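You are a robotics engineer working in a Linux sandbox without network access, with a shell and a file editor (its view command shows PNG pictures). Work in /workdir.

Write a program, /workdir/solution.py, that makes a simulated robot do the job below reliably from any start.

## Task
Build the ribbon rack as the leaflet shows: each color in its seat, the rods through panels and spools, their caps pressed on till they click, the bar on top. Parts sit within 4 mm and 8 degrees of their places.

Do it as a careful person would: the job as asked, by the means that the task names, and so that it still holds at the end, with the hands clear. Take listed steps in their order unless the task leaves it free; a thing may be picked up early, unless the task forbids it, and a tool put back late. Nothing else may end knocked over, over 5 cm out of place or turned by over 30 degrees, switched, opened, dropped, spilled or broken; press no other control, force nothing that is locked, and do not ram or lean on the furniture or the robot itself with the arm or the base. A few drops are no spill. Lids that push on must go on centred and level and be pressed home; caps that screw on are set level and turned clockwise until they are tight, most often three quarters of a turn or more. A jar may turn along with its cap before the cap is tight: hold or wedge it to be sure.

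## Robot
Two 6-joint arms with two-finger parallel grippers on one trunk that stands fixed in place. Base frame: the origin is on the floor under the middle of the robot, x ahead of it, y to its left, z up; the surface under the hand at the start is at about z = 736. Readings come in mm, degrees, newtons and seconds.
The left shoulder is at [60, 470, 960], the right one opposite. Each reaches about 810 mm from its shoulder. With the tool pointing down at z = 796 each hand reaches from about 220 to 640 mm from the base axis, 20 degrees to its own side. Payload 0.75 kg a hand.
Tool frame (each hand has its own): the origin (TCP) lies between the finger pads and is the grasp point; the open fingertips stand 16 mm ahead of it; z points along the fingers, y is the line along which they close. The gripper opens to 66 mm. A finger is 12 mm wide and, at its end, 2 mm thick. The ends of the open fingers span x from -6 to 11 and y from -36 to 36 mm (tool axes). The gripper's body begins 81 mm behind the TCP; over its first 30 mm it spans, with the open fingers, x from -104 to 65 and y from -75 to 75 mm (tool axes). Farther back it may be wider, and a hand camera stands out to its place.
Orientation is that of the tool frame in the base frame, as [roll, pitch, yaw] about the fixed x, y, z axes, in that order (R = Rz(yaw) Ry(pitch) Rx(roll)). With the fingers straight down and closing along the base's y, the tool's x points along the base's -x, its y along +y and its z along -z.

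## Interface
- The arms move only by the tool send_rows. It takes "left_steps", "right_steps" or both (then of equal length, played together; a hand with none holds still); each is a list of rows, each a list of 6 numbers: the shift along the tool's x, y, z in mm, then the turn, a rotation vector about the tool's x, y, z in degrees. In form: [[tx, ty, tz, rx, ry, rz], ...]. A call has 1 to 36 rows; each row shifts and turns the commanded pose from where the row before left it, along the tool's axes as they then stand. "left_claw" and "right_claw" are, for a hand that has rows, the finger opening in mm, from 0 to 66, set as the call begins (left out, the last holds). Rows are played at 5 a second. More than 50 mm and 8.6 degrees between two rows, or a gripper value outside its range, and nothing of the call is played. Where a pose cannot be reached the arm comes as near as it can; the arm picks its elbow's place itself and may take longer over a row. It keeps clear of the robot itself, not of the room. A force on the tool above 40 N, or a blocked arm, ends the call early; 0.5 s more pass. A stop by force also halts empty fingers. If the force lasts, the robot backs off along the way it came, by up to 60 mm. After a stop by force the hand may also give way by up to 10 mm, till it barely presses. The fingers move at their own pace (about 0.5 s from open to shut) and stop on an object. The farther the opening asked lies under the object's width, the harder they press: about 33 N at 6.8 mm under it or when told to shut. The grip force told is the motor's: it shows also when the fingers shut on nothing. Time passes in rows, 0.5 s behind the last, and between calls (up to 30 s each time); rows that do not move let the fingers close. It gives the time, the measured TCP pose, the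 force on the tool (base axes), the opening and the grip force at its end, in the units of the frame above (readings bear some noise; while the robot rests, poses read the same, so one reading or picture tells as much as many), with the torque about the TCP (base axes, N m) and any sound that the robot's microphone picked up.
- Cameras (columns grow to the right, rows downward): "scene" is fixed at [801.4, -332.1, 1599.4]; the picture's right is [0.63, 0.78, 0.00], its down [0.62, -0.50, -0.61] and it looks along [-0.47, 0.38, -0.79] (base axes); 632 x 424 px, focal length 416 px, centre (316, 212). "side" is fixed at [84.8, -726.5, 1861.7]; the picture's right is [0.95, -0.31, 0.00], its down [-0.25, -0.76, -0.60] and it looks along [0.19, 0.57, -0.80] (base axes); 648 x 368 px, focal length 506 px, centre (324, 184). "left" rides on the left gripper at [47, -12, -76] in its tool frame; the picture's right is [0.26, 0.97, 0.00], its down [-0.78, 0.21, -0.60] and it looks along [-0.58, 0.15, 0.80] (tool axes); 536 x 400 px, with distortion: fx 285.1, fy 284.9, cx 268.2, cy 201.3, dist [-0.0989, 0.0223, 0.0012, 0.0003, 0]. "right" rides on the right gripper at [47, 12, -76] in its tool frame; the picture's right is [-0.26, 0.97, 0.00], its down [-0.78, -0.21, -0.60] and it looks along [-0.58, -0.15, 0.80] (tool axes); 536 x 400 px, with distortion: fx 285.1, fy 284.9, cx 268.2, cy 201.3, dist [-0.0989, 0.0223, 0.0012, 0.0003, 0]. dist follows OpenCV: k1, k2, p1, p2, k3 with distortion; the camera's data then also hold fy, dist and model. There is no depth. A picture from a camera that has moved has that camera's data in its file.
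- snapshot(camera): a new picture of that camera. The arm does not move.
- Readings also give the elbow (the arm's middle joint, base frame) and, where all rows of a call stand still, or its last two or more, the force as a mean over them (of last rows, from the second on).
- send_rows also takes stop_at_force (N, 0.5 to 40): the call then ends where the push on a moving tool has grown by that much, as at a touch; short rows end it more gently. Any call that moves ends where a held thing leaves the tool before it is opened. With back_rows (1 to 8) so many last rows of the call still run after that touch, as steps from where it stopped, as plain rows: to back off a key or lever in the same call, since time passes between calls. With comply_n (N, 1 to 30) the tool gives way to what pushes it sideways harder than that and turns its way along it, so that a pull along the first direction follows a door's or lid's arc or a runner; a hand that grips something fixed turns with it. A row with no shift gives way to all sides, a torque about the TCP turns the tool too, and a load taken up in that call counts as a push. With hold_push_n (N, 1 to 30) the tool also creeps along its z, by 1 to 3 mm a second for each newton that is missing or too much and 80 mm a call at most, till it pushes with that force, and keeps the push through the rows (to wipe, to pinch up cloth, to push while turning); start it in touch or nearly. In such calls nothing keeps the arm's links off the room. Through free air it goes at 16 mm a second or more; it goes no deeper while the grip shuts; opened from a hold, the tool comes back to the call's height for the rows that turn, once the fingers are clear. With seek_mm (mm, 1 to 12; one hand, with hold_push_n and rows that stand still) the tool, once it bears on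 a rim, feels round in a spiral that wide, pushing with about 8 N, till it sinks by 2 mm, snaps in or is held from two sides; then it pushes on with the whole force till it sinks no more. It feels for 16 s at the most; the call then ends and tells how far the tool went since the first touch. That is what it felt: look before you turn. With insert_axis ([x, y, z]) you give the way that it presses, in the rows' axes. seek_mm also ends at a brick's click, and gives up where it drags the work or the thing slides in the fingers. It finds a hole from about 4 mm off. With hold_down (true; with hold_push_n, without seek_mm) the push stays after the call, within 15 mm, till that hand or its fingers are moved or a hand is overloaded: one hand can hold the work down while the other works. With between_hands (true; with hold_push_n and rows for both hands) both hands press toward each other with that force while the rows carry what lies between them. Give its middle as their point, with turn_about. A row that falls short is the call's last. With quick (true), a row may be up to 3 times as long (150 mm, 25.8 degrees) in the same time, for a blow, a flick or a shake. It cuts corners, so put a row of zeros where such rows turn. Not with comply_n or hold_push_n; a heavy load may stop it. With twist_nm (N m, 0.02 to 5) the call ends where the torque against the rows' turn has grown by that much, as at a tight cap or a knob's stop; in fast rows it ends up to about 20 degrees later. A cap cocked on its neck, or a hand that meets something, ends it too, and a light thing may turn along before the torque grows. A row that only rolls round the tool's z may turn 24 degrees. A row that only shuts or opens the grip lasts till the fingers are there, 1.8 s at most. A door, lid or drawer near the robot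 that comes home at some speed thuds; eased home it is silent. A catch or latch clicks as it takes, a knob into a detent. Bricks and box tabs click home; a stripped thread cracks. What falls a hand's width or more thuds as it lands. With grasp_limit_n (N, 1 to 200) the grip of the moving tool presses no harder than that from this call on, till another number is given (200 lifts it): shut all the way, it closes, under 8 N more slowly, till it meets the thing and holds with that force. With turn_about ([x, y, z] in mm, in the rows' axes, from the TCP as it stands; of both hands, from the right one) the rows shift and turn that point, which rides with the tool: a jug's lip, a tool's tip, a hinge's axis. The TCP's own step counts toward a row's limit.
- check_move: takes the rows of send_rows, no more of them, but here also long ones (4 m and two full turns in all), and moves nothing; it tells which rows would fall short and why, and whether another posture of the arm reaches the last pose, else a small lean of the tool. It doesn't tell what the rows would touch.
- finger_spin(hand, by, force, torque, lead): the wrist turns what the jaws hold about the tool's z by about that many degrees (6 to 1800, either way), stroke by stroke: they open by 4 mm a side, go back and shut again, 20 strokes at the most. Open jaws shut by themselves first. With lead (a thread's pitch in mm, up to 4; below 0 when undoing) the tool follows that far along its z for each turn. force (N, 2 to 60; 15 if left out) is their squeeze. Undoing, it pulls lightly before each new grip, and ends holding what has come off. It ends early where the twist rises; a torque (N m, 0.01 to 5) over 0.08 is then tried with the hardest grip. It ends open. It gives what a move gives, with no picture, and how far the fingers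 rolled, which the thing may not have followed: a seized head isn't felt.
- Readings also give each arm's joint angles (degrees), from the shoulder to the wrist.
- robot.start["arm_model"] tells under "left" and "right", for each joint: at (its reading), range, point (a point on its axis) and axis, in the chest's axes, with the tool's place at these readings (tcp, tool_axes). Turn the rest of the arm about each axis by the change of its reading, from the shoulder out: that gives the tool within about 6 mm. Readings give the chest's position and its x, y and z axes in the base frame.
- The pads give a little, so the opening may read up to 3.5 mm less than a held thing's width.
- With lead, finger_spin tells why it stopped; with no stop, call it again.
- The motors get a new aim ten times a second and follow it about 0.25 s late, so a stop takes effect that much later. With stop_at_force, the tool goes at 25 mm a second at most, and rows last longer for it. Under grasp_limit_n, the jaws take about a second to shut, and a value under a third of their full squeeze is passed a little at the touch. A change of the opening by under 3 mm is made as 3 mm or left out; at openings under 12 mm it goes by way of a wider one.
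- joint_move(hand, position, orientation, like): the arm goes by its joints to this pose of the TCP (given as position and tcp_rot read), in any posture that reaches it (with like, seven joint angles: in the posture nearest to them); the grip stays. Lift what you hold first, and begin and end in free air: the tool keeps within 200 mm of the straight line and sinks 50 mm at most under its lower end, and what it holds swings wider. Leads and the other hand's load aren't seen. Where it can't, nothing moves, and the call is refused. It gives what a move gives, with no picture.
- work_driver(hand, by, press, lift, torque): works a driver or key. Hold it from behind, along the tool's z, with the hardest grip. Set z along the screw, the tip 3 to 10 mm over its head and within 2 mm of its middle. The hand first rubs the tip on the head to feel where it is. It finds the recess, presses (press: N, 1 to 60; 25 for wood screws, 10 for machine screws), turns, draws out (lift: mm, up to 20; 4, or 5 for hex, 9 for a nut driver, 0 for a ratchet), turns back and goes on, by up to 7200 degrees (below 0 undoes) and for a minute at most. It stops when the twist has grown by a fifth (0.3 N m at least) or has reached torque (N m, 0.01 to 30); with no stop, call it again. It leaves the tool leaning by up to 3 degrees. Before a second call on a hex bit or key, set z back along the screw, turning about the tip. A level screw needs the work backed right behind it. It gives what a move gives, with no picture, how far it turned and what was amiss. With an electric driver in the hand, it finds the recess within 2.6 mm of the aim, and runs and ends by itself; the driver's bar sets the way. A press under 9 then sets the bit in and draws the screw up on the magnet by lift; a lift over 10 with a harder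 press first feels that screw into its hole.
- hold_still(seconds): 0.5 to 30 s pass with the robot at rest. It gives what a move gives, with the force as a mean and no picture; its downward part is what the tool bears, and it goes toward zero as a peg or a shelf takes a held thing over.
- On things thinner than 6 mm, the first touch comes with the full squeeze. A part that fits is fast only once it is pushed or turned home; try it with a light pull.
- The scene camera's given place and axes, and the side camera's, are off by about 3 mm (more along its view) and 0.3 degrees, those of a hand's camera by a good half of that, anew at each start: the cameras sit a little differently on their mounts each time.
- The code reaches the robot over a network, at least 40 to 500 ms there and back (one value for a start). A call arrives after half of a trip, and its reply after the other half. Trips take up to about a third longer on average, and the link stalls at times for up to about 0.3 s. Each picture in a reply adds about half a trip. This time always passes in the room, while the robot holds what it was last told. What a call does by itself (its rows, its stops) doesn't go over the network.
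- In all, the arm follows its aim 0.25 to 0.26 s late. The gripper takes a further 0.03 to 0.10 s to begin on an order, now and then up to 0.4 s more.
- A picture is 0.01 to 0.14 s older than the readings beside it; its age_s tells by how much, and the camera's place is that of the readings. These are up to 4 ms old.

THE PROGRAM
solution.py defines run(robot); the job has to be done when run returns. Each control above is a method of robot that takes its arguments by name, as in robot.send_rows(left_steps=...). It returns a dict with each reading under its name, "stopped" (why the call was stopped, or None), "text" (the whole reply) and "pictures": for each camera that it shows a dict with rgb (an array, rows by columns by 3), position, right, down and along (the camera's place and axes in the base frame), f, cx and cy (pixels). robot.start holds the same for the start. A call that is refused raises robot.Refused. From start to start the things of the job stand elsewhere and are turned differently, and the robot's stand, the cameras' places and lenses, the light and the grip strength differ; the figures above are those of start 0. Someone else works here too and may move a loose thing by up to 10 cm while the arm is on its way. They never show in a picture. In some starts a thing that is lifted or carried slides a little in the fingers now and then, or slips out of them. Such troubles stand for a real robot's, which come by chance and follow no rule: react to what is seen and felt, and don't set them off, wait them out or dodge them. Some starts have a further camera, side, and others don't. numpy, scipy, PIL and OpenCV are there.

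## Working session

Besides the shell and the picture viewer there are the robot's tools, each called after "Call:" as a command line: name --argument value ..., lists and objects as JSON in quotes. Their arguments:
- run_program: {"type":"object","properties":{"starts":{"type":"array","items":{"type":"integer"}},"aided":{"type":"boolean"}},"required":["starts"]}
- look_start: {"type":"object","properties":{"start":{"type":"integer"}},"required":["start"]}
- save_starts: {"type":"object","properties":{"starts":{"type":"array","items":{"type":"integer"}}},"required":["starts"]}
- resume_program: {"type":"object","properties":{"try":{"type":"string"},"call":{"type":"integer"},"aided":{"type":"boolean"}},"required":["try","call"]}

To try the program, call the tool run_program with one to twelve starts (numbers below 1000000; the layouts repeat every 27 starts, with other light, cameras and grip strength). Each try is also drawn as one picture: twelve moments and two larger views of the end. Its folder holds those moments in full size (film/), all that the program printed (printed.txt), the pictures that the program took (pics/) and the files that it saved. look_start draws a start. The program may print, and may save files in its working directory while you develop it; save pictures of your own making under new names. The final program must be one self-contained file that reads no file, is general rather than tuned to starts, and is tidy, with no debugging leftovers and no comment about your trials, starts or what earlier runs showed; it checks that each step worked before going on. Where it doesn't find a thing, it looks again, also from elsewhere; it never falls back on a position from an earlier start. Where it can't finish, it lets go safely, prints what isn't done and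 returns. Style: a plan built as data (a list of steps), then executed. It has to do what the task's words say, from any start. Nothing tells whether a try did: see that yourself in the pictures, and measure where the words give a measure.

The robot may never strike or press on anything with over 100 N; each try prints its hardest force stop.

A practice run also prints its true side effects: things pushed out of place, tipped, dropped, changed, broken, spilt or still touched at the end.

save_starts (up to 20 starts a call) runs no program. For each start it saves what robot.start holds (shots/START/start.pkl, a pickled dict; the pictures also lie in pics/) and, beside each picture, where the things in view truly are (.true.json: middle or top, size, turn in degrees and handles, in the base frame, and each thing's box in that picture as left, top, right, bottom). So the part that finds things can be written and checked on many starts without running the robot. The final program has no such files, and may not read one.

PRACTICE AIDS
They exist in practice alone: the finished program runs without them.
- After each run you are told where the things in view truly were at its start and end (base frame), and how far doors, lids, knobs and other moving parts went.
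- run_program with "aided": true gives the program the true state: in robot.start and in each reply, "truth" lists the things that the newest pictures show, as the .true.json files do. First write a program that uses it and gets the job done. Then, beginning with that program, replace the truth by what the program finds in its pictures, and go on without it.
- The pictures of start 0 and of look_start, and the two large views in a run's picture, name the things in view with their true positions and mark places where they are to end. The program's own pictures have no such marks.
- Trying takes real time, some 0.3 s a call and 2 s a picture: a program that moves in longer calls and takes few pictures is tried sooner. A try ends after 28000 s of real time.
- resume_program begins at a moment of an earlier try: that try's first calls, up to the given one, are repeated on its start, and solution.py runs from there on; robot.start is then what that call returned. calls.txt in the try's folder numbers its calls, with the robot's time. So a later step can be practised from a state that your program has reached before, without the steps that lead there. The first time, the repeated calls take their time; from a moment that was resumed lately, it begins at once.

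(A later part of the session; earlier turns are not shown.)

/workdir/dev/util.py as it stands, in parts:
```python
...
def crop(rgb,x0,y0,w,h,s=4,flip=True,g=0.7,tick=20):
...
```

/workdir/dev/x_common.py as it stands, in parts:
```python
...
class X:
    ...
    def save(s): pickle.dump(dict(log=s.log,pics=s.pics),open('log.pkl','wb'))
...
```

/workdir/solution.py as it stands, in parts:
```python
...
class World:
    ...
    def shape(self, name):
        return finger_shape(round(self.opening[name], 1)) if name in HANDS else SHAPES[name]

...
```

View /workdir/runs/063_start151/film.png

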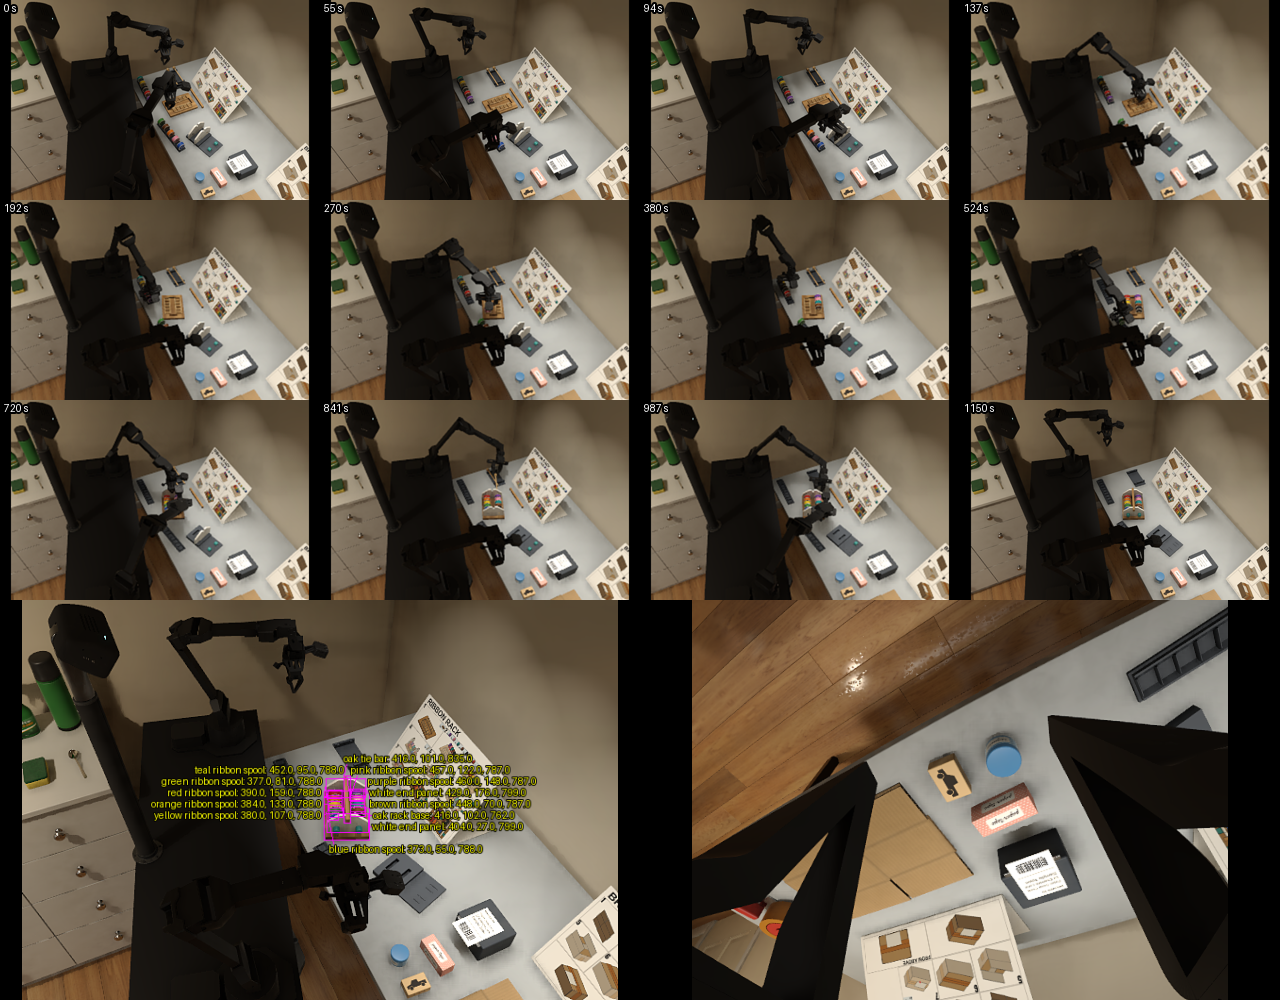

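```bash
cd /workdir && sed -n 1640,2100p solution.py
```

```text
                        for hand in here if np.isfinite(here[hand][1].min())]
            if holder in HANDS:  # a part that has turned in the fingers may have to be let go a little short
                choices += [transfer(holder, place._replace(stages=(gap,)), cost + 2 * gap)
                            for place, cost in zip(places, onward) for gap in (3, 6, 9, 13)]
        return min(choices, key=lambda choice: choice.cost)

    def choose_of_twins(self, name, seat):
        """Like choose, but the part trades names with its twin if that one is easier to get."""
        transfer, twin = self.choose(name, seat), name.replace("first", "second")
        if twin != name and self.world.parent[name] == self.world.parent.get(twin) != "base":
            rival = self.choose(twin, seat)
            if rival.cost < transfer.cost:
                self.world.swap(name, twin)
                return rival
        return transfer

    def meeting(self, giver, name):
        """The tool's pose in which a hand holds a part out, and the pose on the part in which the other takes it."""
        handling, grip = HANDLING[kind_of(name)], self.world.pose(giver, name)
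        aims = (handling.symmetries[:, None] @ handling.grips).reshape(-1, 4, 4)
        room = clearance(aims, hand_balls(WIDE_OPEN), [(HAND_BULK, grip)], -np.inf)
        angles = np.array(list(itertools.product(range(0, 360, 30), (30, 45, 60), range(0, 360, 45)))) * DEG
        offers = np.array([self.world.pose("table") @ shift(*MEETING_POINT) @ turn(Z, yaw) @ turn(Y, np.pi - lean)
                           @ turn(Z, roll) for yaw, lean, roll in angles])[:, None]
        costs = np.tile(handling.grip_costs, len(handling.symmetries)) + ((40 - room) / 15) ** 2
        for hand, tools in ((giver, offers), (other(giver), offers @ inverse(grip) @ aims)):
            from_own_side = tools[..., :3, 2] @ unit(SIDE[hand] * Y - Z)
            costs = costs + strain(hand, tools) + strain(hand, tools @ shift(z=-HOVER)) - 6 * from_own_side
        offer, aim = np.unravel_index(costs.argmin(), costs.shape)
        return offers[offer, 0], aims[aim]

    def imagined(self):
        """A copy to try things out on."""
        trial = copy.copy(self)
        trial.world = self.world.copy()
        return trial

    def awkwardness(self, pose):
        """How hard it would be to put in panels, rods and caps with the base in that pose on the table."""
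        trial, cost = self.imagined(), 0
        trial.world.put("base", "table", pose, SEATED)
        for name, seat in SEATS.items():
            if kind_of(name) == "panel":
                cost += max(0, trial.choose_of_twins(name, seat).cost - AWKWARD)
            trial.world.put(name, "base", seat.pose, SEATED)
            if len(seat.hands) == 1 and np.isfinite(cost):
                handling = HANDLING[kind_of(name)]
                cost += np.min(trial.putting_costs(*seat.hands, name, seat, handling.grips) + handling.grip_costs)
        return cost

    def handy_place(self):
        """The free place for the base that is the easiest to bring it to and to work at, after its cost."""
        spots = sorted(grid((340, -150), (530, 290), 8).reshape(-1, 2),
                       key=lambda spot: np.linalg.norm((spot - HANDY_SPOT) / (2, 3)))
        least, best = np.inf, None
        for place in itertools.islice(self.table_places("base", spots, (-98, -110, -86)), 70):
            cost = self.awkwardness(place.pose) + self.choose("base", place).cost
            if cost < least:
                least, best = cost, place
            if least < HANDY:
                break
        return least, best


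# ---------------------------------------------------------------------------------------------------
# The steps of the job

# Per kind of part: its points that enter a seat first, how truly they have to come (along the seat's axes),
# and the view from which the other hand has to watch, if any.
Fitting = collections.namedtuple("Fitting", "points tolerance view", defaults=[None])
FITTING = dict(
    base=Fitting([(0, 0, 0)], (3, 3, 2)),
    spool=Fitting([(0, -14, -18), (0, 14, -18)], (0.9, 1.5, 2)),
    panel=Fitting([(0, -25, -TENON_LENGTH), (0, 25, -TENON_LENGTH)], (0.6, 0.65, 1.8), (0, 35, 130)),
    rod=Fitting([(ROD_LENGTH, 0, 0)], (2, 1, 1)),
    cap=Fitting([(-CAP_LENGTH / 2, 0, 0)], (2, 0.8, 0.8)),
    bar=Fitting([(-PANEL_X, 0, 0), (PANEL_X, 0, 0)], (0.8, 0.6, 1.8), (80, 30, 130)))
PRESSES, RUB_DOWN, RUB_ALONG = (0, 4, 8, 12, 16, 20, 24, 28), 2.0, 3.0  # N
PANEL_ROCKING = 8.0  # how far the panels' tops go along with the bar before it slides on them
IN_PLACE = play(3, 6)
ATTEMPTS = 8


def off_axis(name, pose, seat):
    """The angle by which a part is turned from the nearest of its symmetric poses in a seat."""
    turned = inverse(pose) @ seat.pose @ HANDLING[kind_of(name)].symmetries
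    return Rotation.from_matrix(turned[:, :3, :3]).magnitude().min()


def nudge(name, seat, attempt, distance, drift):
    """A small motion in the holder's axes for a part that has caught: a shift, or a tilt if it is far in."""
    aside = 0.35 * attempt ** 0.8 * turn(seat.way, 2.4 * attempt)[:3, 1] * FITTING[kind_of(name)].tolerance
    depth = seat.entry - distance
    if depth < 40:
        return shift(*aside - drift)
    pivot = shift(*seat.pose[:3, 3] - seat.way * depth / 4)
    return pivot @ from_step(np.r_[0, 0, 0, np.cross(3 * aside / depth, seat.way)]) @ inverse(pivot)


class Builder(Chooser):
    """Carries out the steps of the plan."""

    def find_missing(self):
        """Looks for all things whose place is not known."""
        missing = [name for name in SEARCH_ORDER if name not in self.world.parent]
        if missing:
            self.search(missing, if_seen=[] if self.bareness.any() else ["printer"])
        if self.world.parent["base"] == "table" and self.world.pose("base")[1, 0] > 0:
            self.world.hand_over("base", "table", turn(Z, np.pi))

    def offset(self, name, seat):
        """How far a part is from a seat, in the holder's axes."""
        return self.world.pose(name, seat.holder)[:3, 3] - seat.pose[:3, 3]

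    def distance(self, name, seat):
        """How far a part still has to go into a seat; for the bar, its higher end."""
        raised = PANEL_X * abs(self.world.pose(name)[2, 0]) if name == "bar" else 0
        return self.offset(name, seat) @ seat.way + raised

    def is_seated(self, name, seat):
        return (self.world.parent.get(name) == seat.holder
                and max(np.linalg.norm(self.offset(name, seat)), self.distance(name, seat)) < IN_PLACE[0]
                and off_axis(name, self.world.local[name], seat) < IN_PLACE[3])

    def is_threaded(self, name, seat):
        """Whether a rod, a cap or the bar is partway in, so that lifting it would take a panel along."""
        return (kind_of(name) in ("rod", "cap", "bar") and seat.holder == "base"
                and self.distance(name, seat) < seat.entry - 3 * seat.way[2]
                and np.linalg.norm(np.cross(self.offset(name, seat), seat.way)) < 7)

    def grips(self, hand, name):
        return -5 < self.world.opening[hand] - handling_for(name, self.world.pose(hand, name)).width < 3

    def grasp(self, hand, name, aim):
        """Shuts the fingers on a part, with the tool at that pose on it."""
        world, handling = self.world, handling_for(name, aim)
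        self.travel(hand, world.pose(name) @ aim @ shift(z=-HOVER))
        self.insist(self.look(hand, name), name, play(0, 0), play(4, 8))
        way = -(world.pose(name) @ aim)[:3, 2]
        self.approach(hand, world.pose(name) @ aim @ shift(z=-18), way, claw=handling.opening)
        self.look(hand, name)
        self.align(hand, world.pose(name) @ aim, way, np.eye(4), [(3, 0, 10)], (1.3, 1, 1.3))
        self.set_claw(hand, 0)
        if not self.grips(hand, name):
            raise Trouble(f"the {name} is not between the fingers")

    def take(self, name, seat, transfer):
        """Takes hold of a part, and lifts it unless it is threaded into its seat."""
        world, hand, holder = self.world, transfer.hand, self.world.parent[name]
        self.park(other(hand))
        self.grasp(hand, name, transfer.aim)
        tool, place, threaded = world.pose(hand), world.local[name], self.is_threaded(name, seat)
        world.put(name, hand, inverse(transfer.grip), free_play(name, play(1.5, 2.5)))
        world.jostle(holder, 1.5)
        try:
            if not threaded:
                self.slide(hand, shift(z=LIFT) @ tool, 1.5 * SLOW)
            self.look(hand, holder)
        except Trouble:  # the part sticks, or the holder has come along: set it down again
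            self.slide(hand, tool, SLOW, touching=True)
            world.put(name, holder, place, free_play(name, play(2, 4)))
            raise

    def raise_if_fallen(self, name, seat):
        """A part that has fallen over is lifted as it lies, and passed to the other hand for its usual grip."""
        world = self.world
        if world.parent[name] not in HANDS and has_fallen(name, world.pose(name)[2, :3]):
            hand, aim = self.best_hold(HANDS, name, FALLEN_HANDLING[kind_of(name)])
            self.take(name, seat, Transfer(0, hand, aim, aim, seat, seat.pose))
        giver = world.parent[name]
        if giver in HANDS and has_fallen(name, -world.pose(giver, name)[:3, 2]):
            tool, aim = self.meeting(giver, name)
            self.travel(giver, tool)
            self.look(giver)
            self.grasp(other(giver), name, aim)
            world.put(name, other(giver), inverse(aim), play(1.5, 2.5))
            self.open_and_leave(giver)
            self.park(giver)
            self.look(other(giver))

    def pick(self, name, seat):
        """Sees to it that a hand holds the part. Tells where it is to go."""
        self.raise_if_fallen(name, seat)
        transfer = self.choose_of_twins(name, seat)
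        if np.isinf(transfer.cost):
            raise Trouble(f"the {name} is out of reach")
        if self.world.parent[name] not in HANDS:
            self.take(name, seat, transfer)
        return transfer

    def tool_at(self, name, transfer, distance, nudged=np.eye(4)):
        """The tool's pose that has the part so far before its seat."""
        return (self.world.pose(transfer.seat.holder) @ nudged @ shift(*distance * transfer.seat.way) @ transfer.goal
                @ self.world.pose(transfer.hand, name))

    def rub_in(self, name, transfer, stroke):
        """Presses the bar down and pushes it to and fro, so that both its notches find the panels."""
        down, along = -RUB_DOWN * Z, RUB_ALONG * self.world.pose(transfer.seat.holder)[:3, 0]
        for side in (1, -1, 1, 0):
            self.slide(transfer.hand, self.tool_at(name, transfer, 0, shift(side * stroke)), SLOW / 2, touching=True,
                       push=(down, abs(side) * down + side * along))

    def lead_in(self, name, transfer):
        """Lines the held part up with its seat and moves it in. Where it catches, it comes again a little aside."""
        world, hand, seat, fitting = self.world, transfer.hand, transfer.seat, FITTING[kind_of(name)]
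        tool_at, way = functools.partial(self.tool_at, name, transfer), self.way_of(seat)
        outside, unturned = tool_at(seat.entry + STAND_OFF), inverse(transfer.goal) @ seat.pose
        to_holder = inverse(world.pose(seat.holder))
        if not self.is_threaded(name, seat):
            self.travel(hand, shift(z=12) @ outside)
        watched = (fitting.view and seat.holder != "table"
                   and self.watch(other(hand), world.pose(name)[:3, 3] - 20 * Z, fitting.view))

        def distance_seen():
            if watched:
                self.look(other(hand), seat.holder, name)
            sight = self.look(hand, seat.holder)
            if kind_of(name) == "rod" and self.distance(name, seat) > seat.entry + 15:
                self.fit_sweep(sight, name, play(0, 12 * Y), play(0.7, 0.7), world.pose(hand, name) @ PADS)
            if not self.grips(hand, name):
                raise Trouble(f"the {name} has slipped out of the fingers")
            if np.any(np.array(gap_between(world.pose(hand, name), transfer.grip)) > (7, 10 * DEG)):
                raise Trouble(f"the {name} has slid in the fingers")
            return self.distance(name, seat)

        try:
            distance, drift = distance_seen(), np.zeros(3)
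            for attempt in range(8):
                nudged = nudge(name, seat, attempt, distance, drift)
                if distance > seat.entry - min(12, seat.entry / 3):
                    self.approach(hand, tool_at(seat.entry + 8), way)
                    distance = distance_seen()
                    self.align(hand, tool_at(seat.entry + 2.5, nudged), way, world.local[name] @ unturned, *fitting[:2])
                for stage in [stage for stage in seat.stages if stage < min(distance, seat.entry)]:
                    self.slide(hand, tool_at(stage, nudged), SLOW if stage < 20 else 2 * SLOW, touching=True)
                    if name == "bar" and seat.holder == "base" and stage < 0:
                        self.rub_in(name, transfer, PANEL_ROCKING + 4 if attempt else 2)
                    world.jostle(seat.holder, 1.5)
                    world.loosen(name, free_play(name, play(0.4, 0.3 if kind_of(name) == "rod" else 0.8)))
                    distance = distance_seen()
                    if distance > stage + (12 if seat.holder == "table" else 3.5):
                        break
                    nudged = np.eye(4) if kind_of(name) == "rod" else nudged
                else:
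                    return
                miss = apply(world.pose(name, seat.holder) @ unturned - seat.pose, fitting.points).mean(0)
                drift = 0.8 * drift + 0.5 * np.clip(miss - miss @ seat.way * seat.way, -1.5, 1.5)
                self.slide(hand, tool_at(self.offset(name, seat) @ seat.way + 8), touching=True)
            raise Trouble(f"the {name} does not go in")
        except Trouble:  # back along the way in, so that the hand is free to rise
            if self.grips(hand, name):
                length = max(0, (outside - world.pose(hand))[:3, 3] @ way)
                if name != "bar" or length < STAND_OFF + 5:
                    self.slide(hand, shift(*length * way) @ world.pose(hand), touching=True)
                if (outside - world.pose(hand))[:3, 3] @ way > 2 * HELD_UP:  # it sticks: leave it rather than drag all
                    world.put(name, seat.holder, to_holder @ world.pose(name), free_play(name, play(3, 3)))
            raise

    def open_and_leave(self, hand):
        self.set_claw(hand, min(WIDE_OPEN, self.world.opening[hand] + LET_GO + 1))
        self.slide(hand, self.world.pose(hand) @ shift(z=-HOVER))
        self.set_claw(hand, WIDE_OPEN)

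    def inspect(self, hand, name):
        """Looks where a part has come to rest."""
        world, holder = self.world, self.world.parent[name]
        threaded = kind_of(name) == "rod" and holder == "base"
        sight = self.look(hand, holder)
        if threaded:
            self.fit_sweep(sight, name, play(25 * X, 0), play((1.5, 1.4, 0.6), 0))
            self.insist(sight, name, play(0, 0.2), play((4, 2, 1), 0.3))
        else:
            self.insist(sight, name, play(1.2, 2), play(6, 12))

    def let_go(self, name, transfer):
        self.world.put(name, transfer.seat.holder, transfer.goal, play(0, 0))
        self.world.jostle(transfer.seat.holder, 0.7)
        self.open_and_leave(transfer.hand)
        if not self.clicked:
            self.inspect(transfer.hand, name)
        if name == "bar" and transfer.seat.holder == "base":  # a raised end shows best from the side
            self.inspect(other(transfer.hand), name)

    def squeeze(self, aims, forces, way):
        """Takes both hands from one aim (joint readings) to another while their push on each other changes evenly."""
        rows = {}
        for hand in HANDS:
            torques = np.outer(np.linspace(*forces, 6), self.torques(hand, self.world.joints[hand], -SIDE[hand] * way))
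            start, *path = np.linspace(aims[0][hand], aims[1][hand], 6)
            rows[hand] = self.drives[hand].rows(start, path, torques)
        self.send(rows)

    def press_together(self, name, transfer, rod):
        """Presses the cap in the right hand ever harder against the rod in the left, till it clicks or a grip gives."""
        world, way = self.world, self.way_of(transfer.seat)
        tools = dict(left=shift(*way * np.clip(-self.offset(rod, SEATS[rod]) @ X, 0, 4)) @ world.pose("left"),
                     right=self.tool_at(name, transfer, 0))
        home = {hand: world.readings_for(hand, tools[hand]) for hand in HANDS}
        aims = [dict(world.joints), home]
        with contextlib.suppress(Trouble):  # a stop ends the press, and takes the push off by itself
            for forces in itertools.pairwise(PRESSES):
                self.squeeze(aims[-2:], forces, way)
                aims.append({hand: aims[-1][hand] + 0.5 * (home[hand] - world.joints[hand]) for hand in HANDS})
                past_home = sum(SIDE[hand] * (tools[hand] - world.pose(hand))[:3, 3] @ way for hand in HANDS)
                if self.clicked or past_home > 7:
                    break
            self.squeeze([aims[-2], dict(world.joints)], (forces[1], 0), way)
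        world.jostle("base", 3)

    def make_handy(self, name):
        """Moves the base if the hands cannot work at both its ends; first the bar, if that makes room for it."""
        world, without_bar = self.world, self.imagined()
        present = self.awkwardness(world.local[name]) if world.parent[name] == "table" else np.inf
        if present < AWKWARD:
            return True
        without_bar.world.forget("bar")
        (cost, place), (least, wanted) = self.handy_place(), without_bar.handy_place()
        if least + STOPOVER_COST < cost or world.parent["bar"] in HANDS:
            aside = [stop for stop in self.stopovers("bar") if gap_between(wanted.pose, stop.pose)[0] > 220]
            if aside:
                name, cost, place = "bar", least, min(aside, key=lambda stop: self.choose("bar", stop).cost)
        if cost + STOPOVER_COST >= present:
            return True
        self.set_in(name, place)
        world.forget(name)
        return False

    def set_in(self, name, seat):
        """Moves a part to its seat, or one stop nearer to it. True once it is seen there."""
        if self.is_seated(name, seat):
            cost, hand, aim, *_ = self.choose(name, seat)
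            if np.isfinite(cost):
                self.travel(hand, self.world.pose(name) @ aim @ shift(z=-HOVER))
                self.inspect(hand, name)
        else:
            transfer = self.pick(name, seat)
            self.lead_in(name, transfer)
            self.let_go(name, transfer)
        return self.is_seated(name, seat)

    def press_on(self, name, seat, rod):
        """Like set_in, for a cap: the left hand holds the rod against the push. True once the cap has clicked."""
        if self.clicked:
            return True
        transfer = self.pick(name, seat)
        if transfer.seat is seat:
            self.grasp("left", rod, self.best_hold(["left"], rod, HANDLING["rod"])[1])
            self.world.jostle("base", 1.5)
            self.lead_in(name, transfer)
            self.press_together(name, transfer, rod)
            self.let_go(name, transfer)
            self.open_and_leave("left")
        else:
            self.lead_in(name, transfer)
            self.let_go(name, transfer)
        return self.clicked

    def lay_down(self, hand, name):
        """Lowers a part onto the bare table, however it lies in the fingers, and lets it go."""
        world = self.world
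        balls = np.vstack([hand_balls(WIDE_OPEN), part_balls(SHAPES[name], world.pose(name, hand))])
        upright = shift(z=np.max(balls[:, 2] + balls[:, 3]) + 2) @ turn(Y, np.pi)
        tools = np.array([world.pose("table") @ shift(*spot) @ upright for spot in TABLE_SPOTS])
        cluttered = KDTree(TABLE_SPOTS[self.bareness <= 0]).query(TABLE_SPOTS)[0] < 50
        costs = (strain(hand, tools) + np.linalg.norm(TABLE_SPOTS[:, :2] - HANDY_SPOT, axis=1) / 50
                 + 50 * cluttered + 100 * (self.room(hand, tools, balls) < 1))
        self.travel(hand, shift(z=STAND_OFF) @ tools[costs.argmin()])
        self.slide(hand, tools[costs.argmin()], SLOW, touching=True)
        world.forget(name)
        self.open_and_leave(hand)

    def stand_clear(self):
        """Puts down what the hands hold, and takes them out of the way."""
        for hand in HANDS:
            for name in self.world.things(hand):
                transfers = [self.choose(name, place) for place in self.stopovers(name)]
                transfer = min(transfers, key=lambda transfer: transfer.cost, default=None)
                with contextlib.suppress(Trouble):
                    if transfer and np.isfinite(transfer.cost):
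                        self.lead_in(name, transfer)
                        self.let_go(name, transfer)
            with contextlib.suppress(Trouble):
                for name in self.world.things(hand):
                    self.lay_down(hand, name)
            with contextlib.suppress(Trouble):
                self.park(hand)

    def recover(self, part):
        """Gets both hands into free air. What they no longer hold, or a part on the table, is to be found anew."""
        world = self.world
        world.waver()
        if world.parent.get(part) == "table":
            world.forget(part)
        for hand in HANDS:
            for name in world.things(hand):
                if not self.grips(hand, name):
                    world.forget(name)
            with contextlib.suppress(Trouble):
                if not world.things(hand):
                    self.open_and_leave(hand)

    def carry_out(self, action, name, *details):
        """Works at a step of the plan till it is done."""
        self.setbacks, self.clicked = 0, False
        for _ in range(ATTEMPTS):
            try:
                self.find_missing()
                if getattr(self, action)(name, *details):
                    return
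            except Trouble as trouble:
                print(f"Trouble with the {name}: {trouble}")
                self.setbacks += 1
                self.recover(name)
        raise Trouble(f"the {name} is not in its place after {ATTEMPTS} attempts")


# ---------------------------------------------------------------------------------------------------
# The plan, in the leaflet's order. In the base, x runs to the right and y to the back.

def spool_row(y, *colours):
    return [("set_in", f"{colour} spool", Seat(shift((number - 2) * SEAT_PITCH, y, AXIS_Z), Z, DIVIDER_HEIGHT))
            for number, colour in enumerate(colours)]


def panel_seat(x):
    return Seat(shift(x, 0, PANEL_Z), Z, TENON_LENGTH, (9, -0.5))


def rod_seat(y):
    return Seat(shift(-PANEL_X - 5, y, AXIS_Z), -X, ROD_LENGTH, (155, 110, 65, 28, 8, -0.5), hands=["left"])


def cap_seat(y):
    return Seat(shift(CAP_X, y, AXIS_Z), X, CAP_BORE, (1,), hands=["right"])


PLAN = [
    ("make_handy", "base"),
    *spool_row(ROW_Y, "purple", "pink", "teal", "brown", "black"),
    *spool_row(-ROW_Y, "red", "orange", "yellow", "green", "blue"),
    ("set_in", "first panel", panel_seat(-PANEL_X)),
    ("set_in", "second panel", panel_seat(PANEL_X)),
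    ("set_in", "first rod", rod_seat(ROW_Y)),
    ("set_in", "second rod", rod_seat(-ROW_Y)),
    ("press_on", "first cap", cap_seat(ROW_Y), "first rod"),
    ("press_on", "second cap", cap_seat(-ROW_Y), "second rod"),
    ("set_in", "bar", Seat(shift(z=PANEL_Z + NOTCH_Z - BAR_NOTCH), Z, PANEL_TOP - NOTCH_Z + BAR_NOTCH, (8, -0.5)))]
SEATS = {name: details[0] for _, name, *details in PLAN if details}


def run(robot):
    builder = Builder(robot)
    for number, step in enumerate(PLAN):
        try:
            builder.carry_out(*step)
        except Trouble as trouble:
            print(f"Giving up: {trouble}. Not in place: " + ", ".join(name for _, name, *_ in PLAN[number:]))
            break
    else:
        print("The rack is built.")
    builder.stand_clear()
```

```bash
cd /workdir && cat > dev/check063.py <<'E'
import numpy as np
D={
140:([462,98,765,-76],[[414,140,791],[422,115,791],[428,89,790],[433,64,790],[440,38,791],[485,158,790],[492,132,790],[498,107,791],[503,81,790],[510,55,791],[444,171,801],[481,25,801],[427,93,790],[496,110,790],[462,97,838]]),
141:([469,134,746,-72],[[418,172,772],[427,147,772],[434,123,772],[443,98,772],[450,72,772],[486,195,772],[494,169,772],[503,145,772],[511,121,772],[519,94,772],[445,205,783],[492,62,783],[433,126,771],[501,148,771],[468,133,819]]),
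142:([439,207,764,-86],[[398,256,790],[402,230,790],[402,204,790],[404,178,790],[407,152,790],[470,262,790],[472,236,790],[475,210,790],[476,184,790],[479,158,790],[433,281,801],[444,131,801],[401,207,789],[473,213,789],[438,206,837]]),
143:([428,153,762,-81],[[383,199,787],[388,173,788],[392,147,788],[397,121,787],[400,95,787],[455,210,788],[460,185,787],[464,158,787],[468,133,787],[472,107,788],[416,227,798],[441,78,798],[393,151,786],[464,163,786],[428,152,835]]),
144:([464,89,755,-80],[[420,134,780],[425,109,780],[429,83,780],[433,56,780],[437,30,780],[491,147,780],[496,120,780],[499,94,780],[505,69,780],[509,43,780],[451,163,791],[477,14,791],[428,87,779],[499,98,779],[464,88,828]]),
145:([448,35,759,-86],[[409,84,784],[409,59,785],[412,32,785],[413,6,784],[416,-20,784],[481,90,785],[481,63,785],[483,38,785],[485,12,784],[487,-15,785],[443,110,796],[453,-41,796],[412,36,784],[484,41,784],[448,34,832]]),
146:([506,61,754,-83],[[464,108,779],[466,82,779],[470,56,779],[473,30,779],[476,4,779],[536,118,780],[539,92,779],[542,65,780],[544,39,780],[549,14,779],[496,135,790],[515,-15,790],[469,60,778],[541,69,778],[506,61,827]]),
147:([473,-7,766,-88],[[436,44,791],[437,17,791],[437,-9,791],[439,-35,791],[440,-62,791],[508,47,791],[508,21,791],[509,-6,791],[509,-32,791],[511,-58,791],[470,68,802],[477,-83,802],[438,-5,790],[509,-1,790],[474,-8,839]]),
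148:([467,44,762,-71],[[417,82,788],[426,57,788],[434,33,788],[441,7,787],[450,-18,788],[485,105,788],[492,80,787],[502,56,787],[509,31,788],[518,5,788],[443,115,798],[491,-28,798],[432,36,787],[499,59,787],[467,43,835]]),
149:([452,121,756,-86],[[412,170,781],[415,144,781],[417,119,781],[417,92,781],[419,66,781],[484,176,781],[486,150,781],[487,124,781],[491,98,781],[491,71,781],[447,195,792],[457,45,792],[416,122,780],[489,127,780],[453,120,829]]),
150:([470,35,749,-90],[[435,87,774],[434,61,774],[434,35,774],[435,8,774],[435,-18,774],[507,87,774],[506,61,774],[506,35,774],[507,8,774],[506,-18,774],[470,110,785],[470,-41,785],[435,39,773],[506,39,773],[470,35,822]]),
151:([416,102,762,-99],[[390,159,788],[384,133,788],[380,107,788],[377,81,788],[373,55,788],[460,148,787],[457,122,787],[452,95,788],[448,70,787],[444,44,787],[429,176,799],[404,27,799],[382,111,787],[453,99,787],[416,101,835]]),
}
want=[[(i-2)*26.2,-36,25.4] for i in range(5)]+[[(i-2)*26.2,36,25.4] for i in range(5)]+[[-75.5,0,36.3],[75.5,0,36.3],[-3.2,-36,25],[-3.2,36,25],[0,0,73]]
want=np.array(want)
for s,(b,p) in D.items():
    a=np.radians(b[3]);R=np.array([[np.cos(a),-np.sin(a),0],[np.sin(a),np.cos(a),0],[0,0,1]])
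    e=np.linalg.norm((np.array(p)-b[:3])@R-want,axis=1)
    print(s,'spools %.1f panels %.1f rods %.1f bar %.1f'%(e[:10].max(),e[10:12].max(),e[12:14].max(),e[14]))
E
python dev/check063.py; for s in $(seq 140 151); do ls runs/063_start$s/pics | grep png | tail -3 | tr '\n' ' '; echo; done
```

```text
140 spools 1.5 panels 0.8 rods 0.9 bar 1.0
141 spools 1.7 panels 1.3 rods 1.3 bar 1.4
142 spools 1.7 panels 1.7 rods 2.0 bar 1.4
143 spools 1.3 panels 1.3 rods 1.8 bar 1.0
144 spools 1.6 panels 0.7 rods 1.5 bar 1.0
145 spools 1.4 panels 1.0 rods 0.4 bar 1.0
146 spools 1.3 panels 1.3 rods 1.3 bar 0.0
147 spools 1.8 panels 1.5 rods 1.8 bar 1.4
148 spools 1.7 panels 0.9 rods 1.0 bar 1.0
149 spools 1.5 panels 1.4 rods 1.7 bar 1.4
150 spools 1.3 panels 0.6 rods 1.6 bar 0.0
151 spools 1.6 panels 1.5 rods 1.1 bar 1.0
547_left.png 551_left.png 552_right.png 
554_left.png 559_left.png 560_right.png 
539_left.png 544_left.png 545_right.png 
611_left.png 615_left.png 616_right.png 
570_left.png 574_left.png 575_right.png 
543_left.png 547_left.png 548_right.png 
575_left.png 579_left.png 580_right.png 
509_right.png 513_right.png 514_left.png 
535_left.png 539_left.png 540_right.png 
546_left.png 550_left.png 551_right.png 
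509_left.png 513_left.png 514_right.png 
638_left.png 642_left.png 643_right.png 
```

```bash
cd /workdir && python - <<'E'
import glob
from PIL import Image, ImageDraw
W,H=536,400
for k,rng in enumerate((range(140,146),range(146,152))):
    sheet=Image.new('RGB',(W*3,H*2))
    for i,s in enumerate(rng):
        f=sorted(glob.glob(f'runs/063_start{s}/pics/*_right.png'))[-1]
        im=Image.open(f).convert('RGB'); ImageDraw.Draw(im).text((5,5),f'{s} {f[-13:]}',fill=(255,255,0))
        sheet.paste(im,(i%3*W,i//3*H))
    sheet.save(f'v/end063_{k}.png')
E
```

```text
(no output)
```

View /workdir/v/end063_0.png

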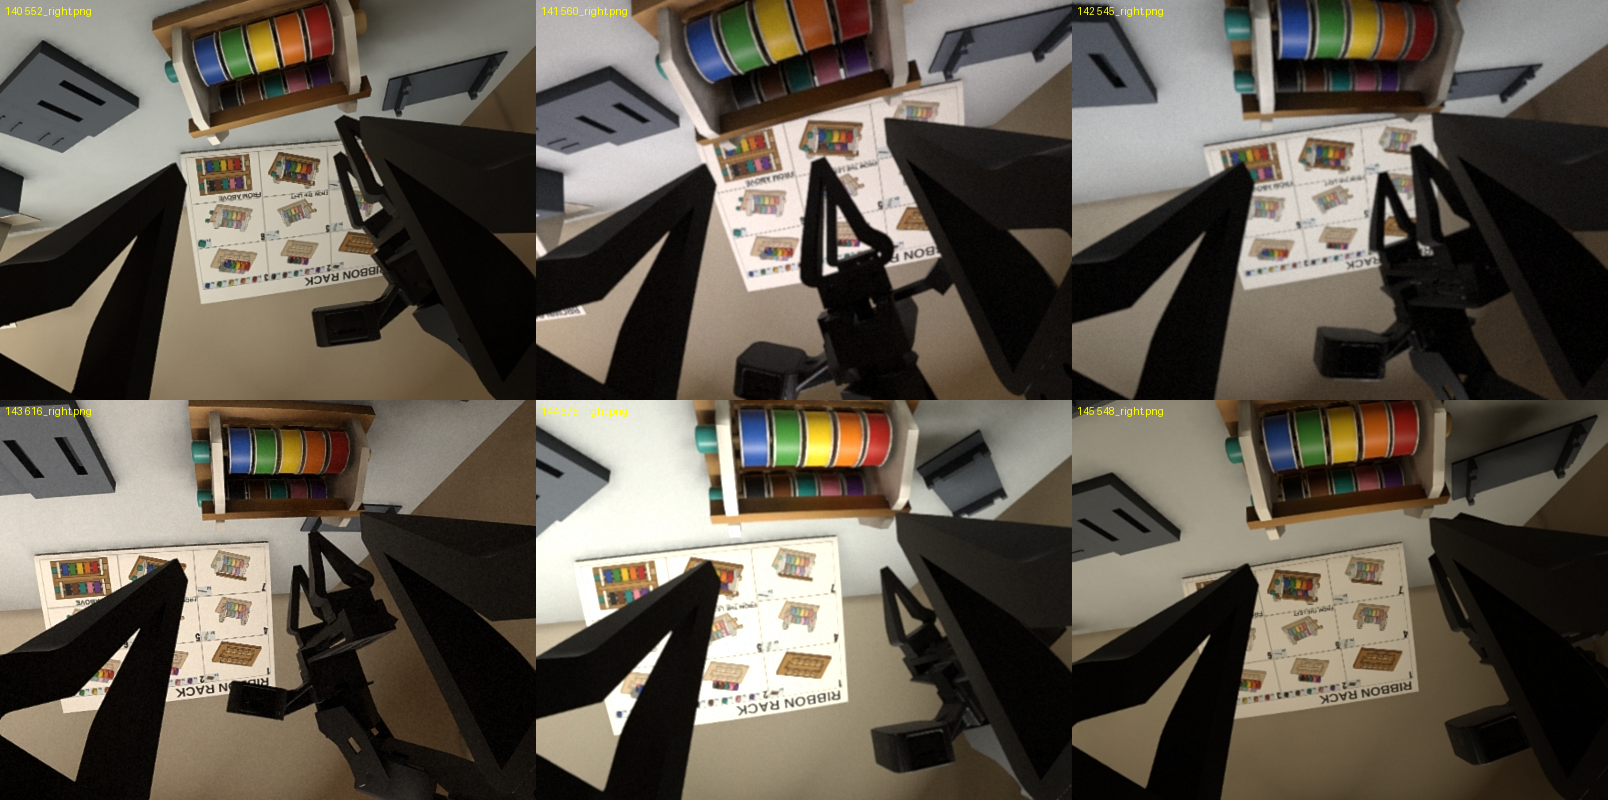

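View /workdir/v/end063_1.png

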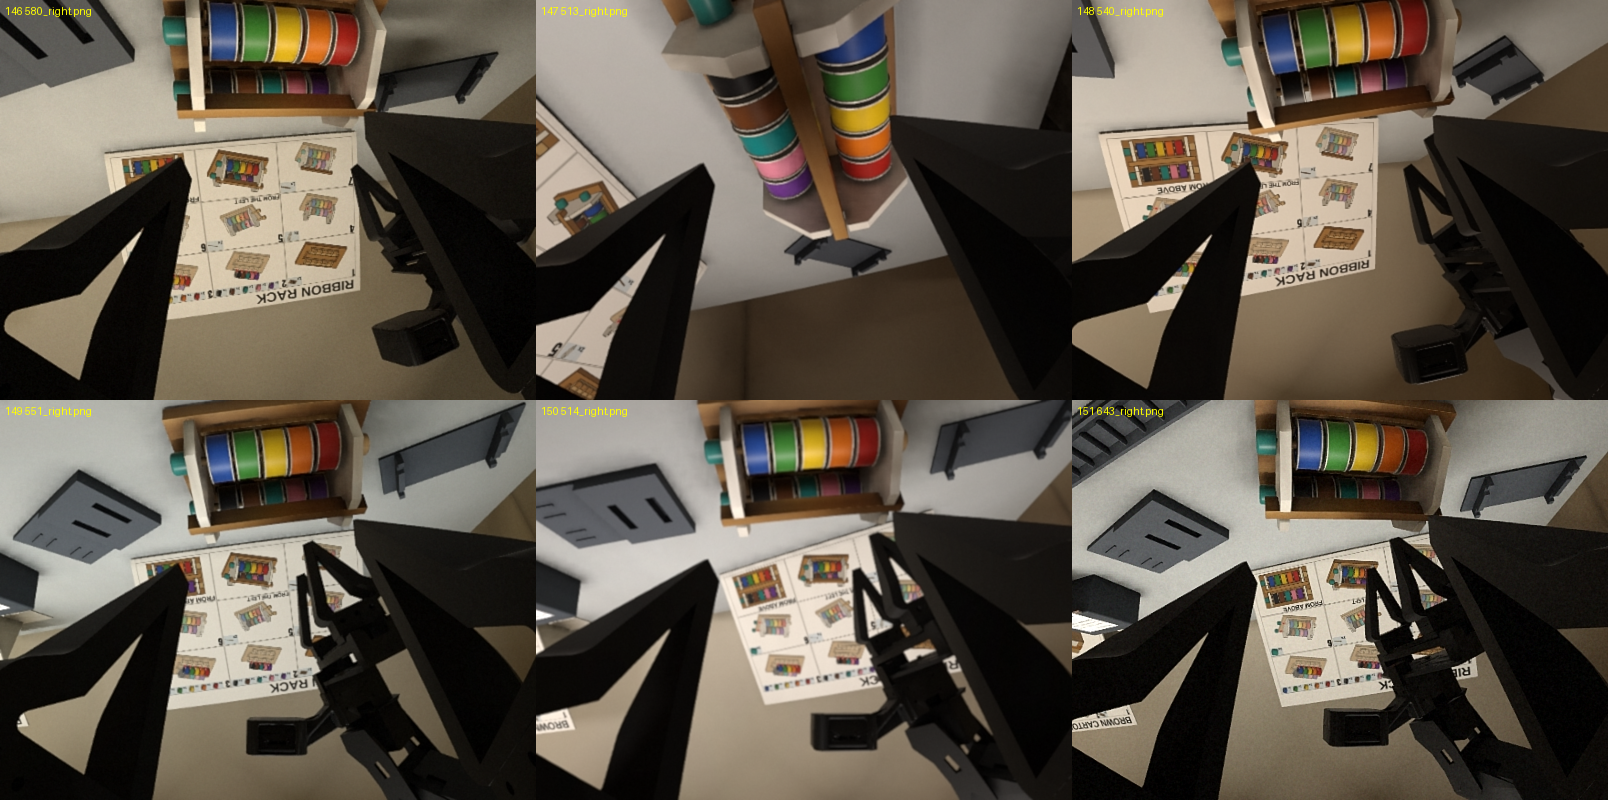

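```bash
cd /workdir && cp solution.py dev/solution_063.py && rm -rf dev/src_bak14 && cp -r dev/src dev/src_bak14 && cat > dev/endsheet.py <<'E'
import glob,sys
import numpy as np
from PIL import Image, ImageDraw
run=sys.argv[1]
ds=sorted(glob.glob(f'/workdir/runs/{run}_start*'))
S=400
sheet=Image.new('RGB',(S*4,S*3))
for i,d in enumerate(ds):
    im=Image.open(sorted(glob.glob(d+'/film/11_*'))[0]).convert('RGB')
    a=np.asarray(im).astype(int); h,w=a.shape[:2]
    m=(a[...,0]>1.9*a[...,2])&(a[...,1]>1.7*a[...,2])&(a[...,1]>0.75*a[...,0])&(a[...,0]>110)&(a[...,2]<0.3*a[...,0])
    m[:,:int(w*.4)]=0; m[:,int(w*.68):]=0
    y,x=np.nonzero(m); cx,cy=(np.median(x),np.median(y)) if len(x) else (w*.56,h*.5)
    c=im.crop((int(cx-40),int(cy-45),int(cx+60),int(cy+55))).resize((S,S),Image.LANCZOS)
    ImageDraw.Draw(c).text((5,5),d[-8:],fill=(255,255,0)); sheet.paste(c,(i%4*S,i//4*S))
sheet.save('/workdir/v/endsheet_'+run+'.png')
E
python dev/endsheet.py 063; grep -n "clicked" solution.py
```

```text
1198:        self.robot, self.world, self.clicked = robot, World(), False
1213:        self.clicked |= any(sound in str(reply.get("heard")) for sound in ("snap", "click"))
1918:        if not self.clicked:
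1944:                if self.clicked or past_home > 7:
1981:        """Like set_in, for a cap: the left hand holds the rod against the push. True once the cap has clicked."""
1982:        if self.clicked:
1995:        return self.clicked
2043:        self.setbacks, self.clicked = 0, False
```

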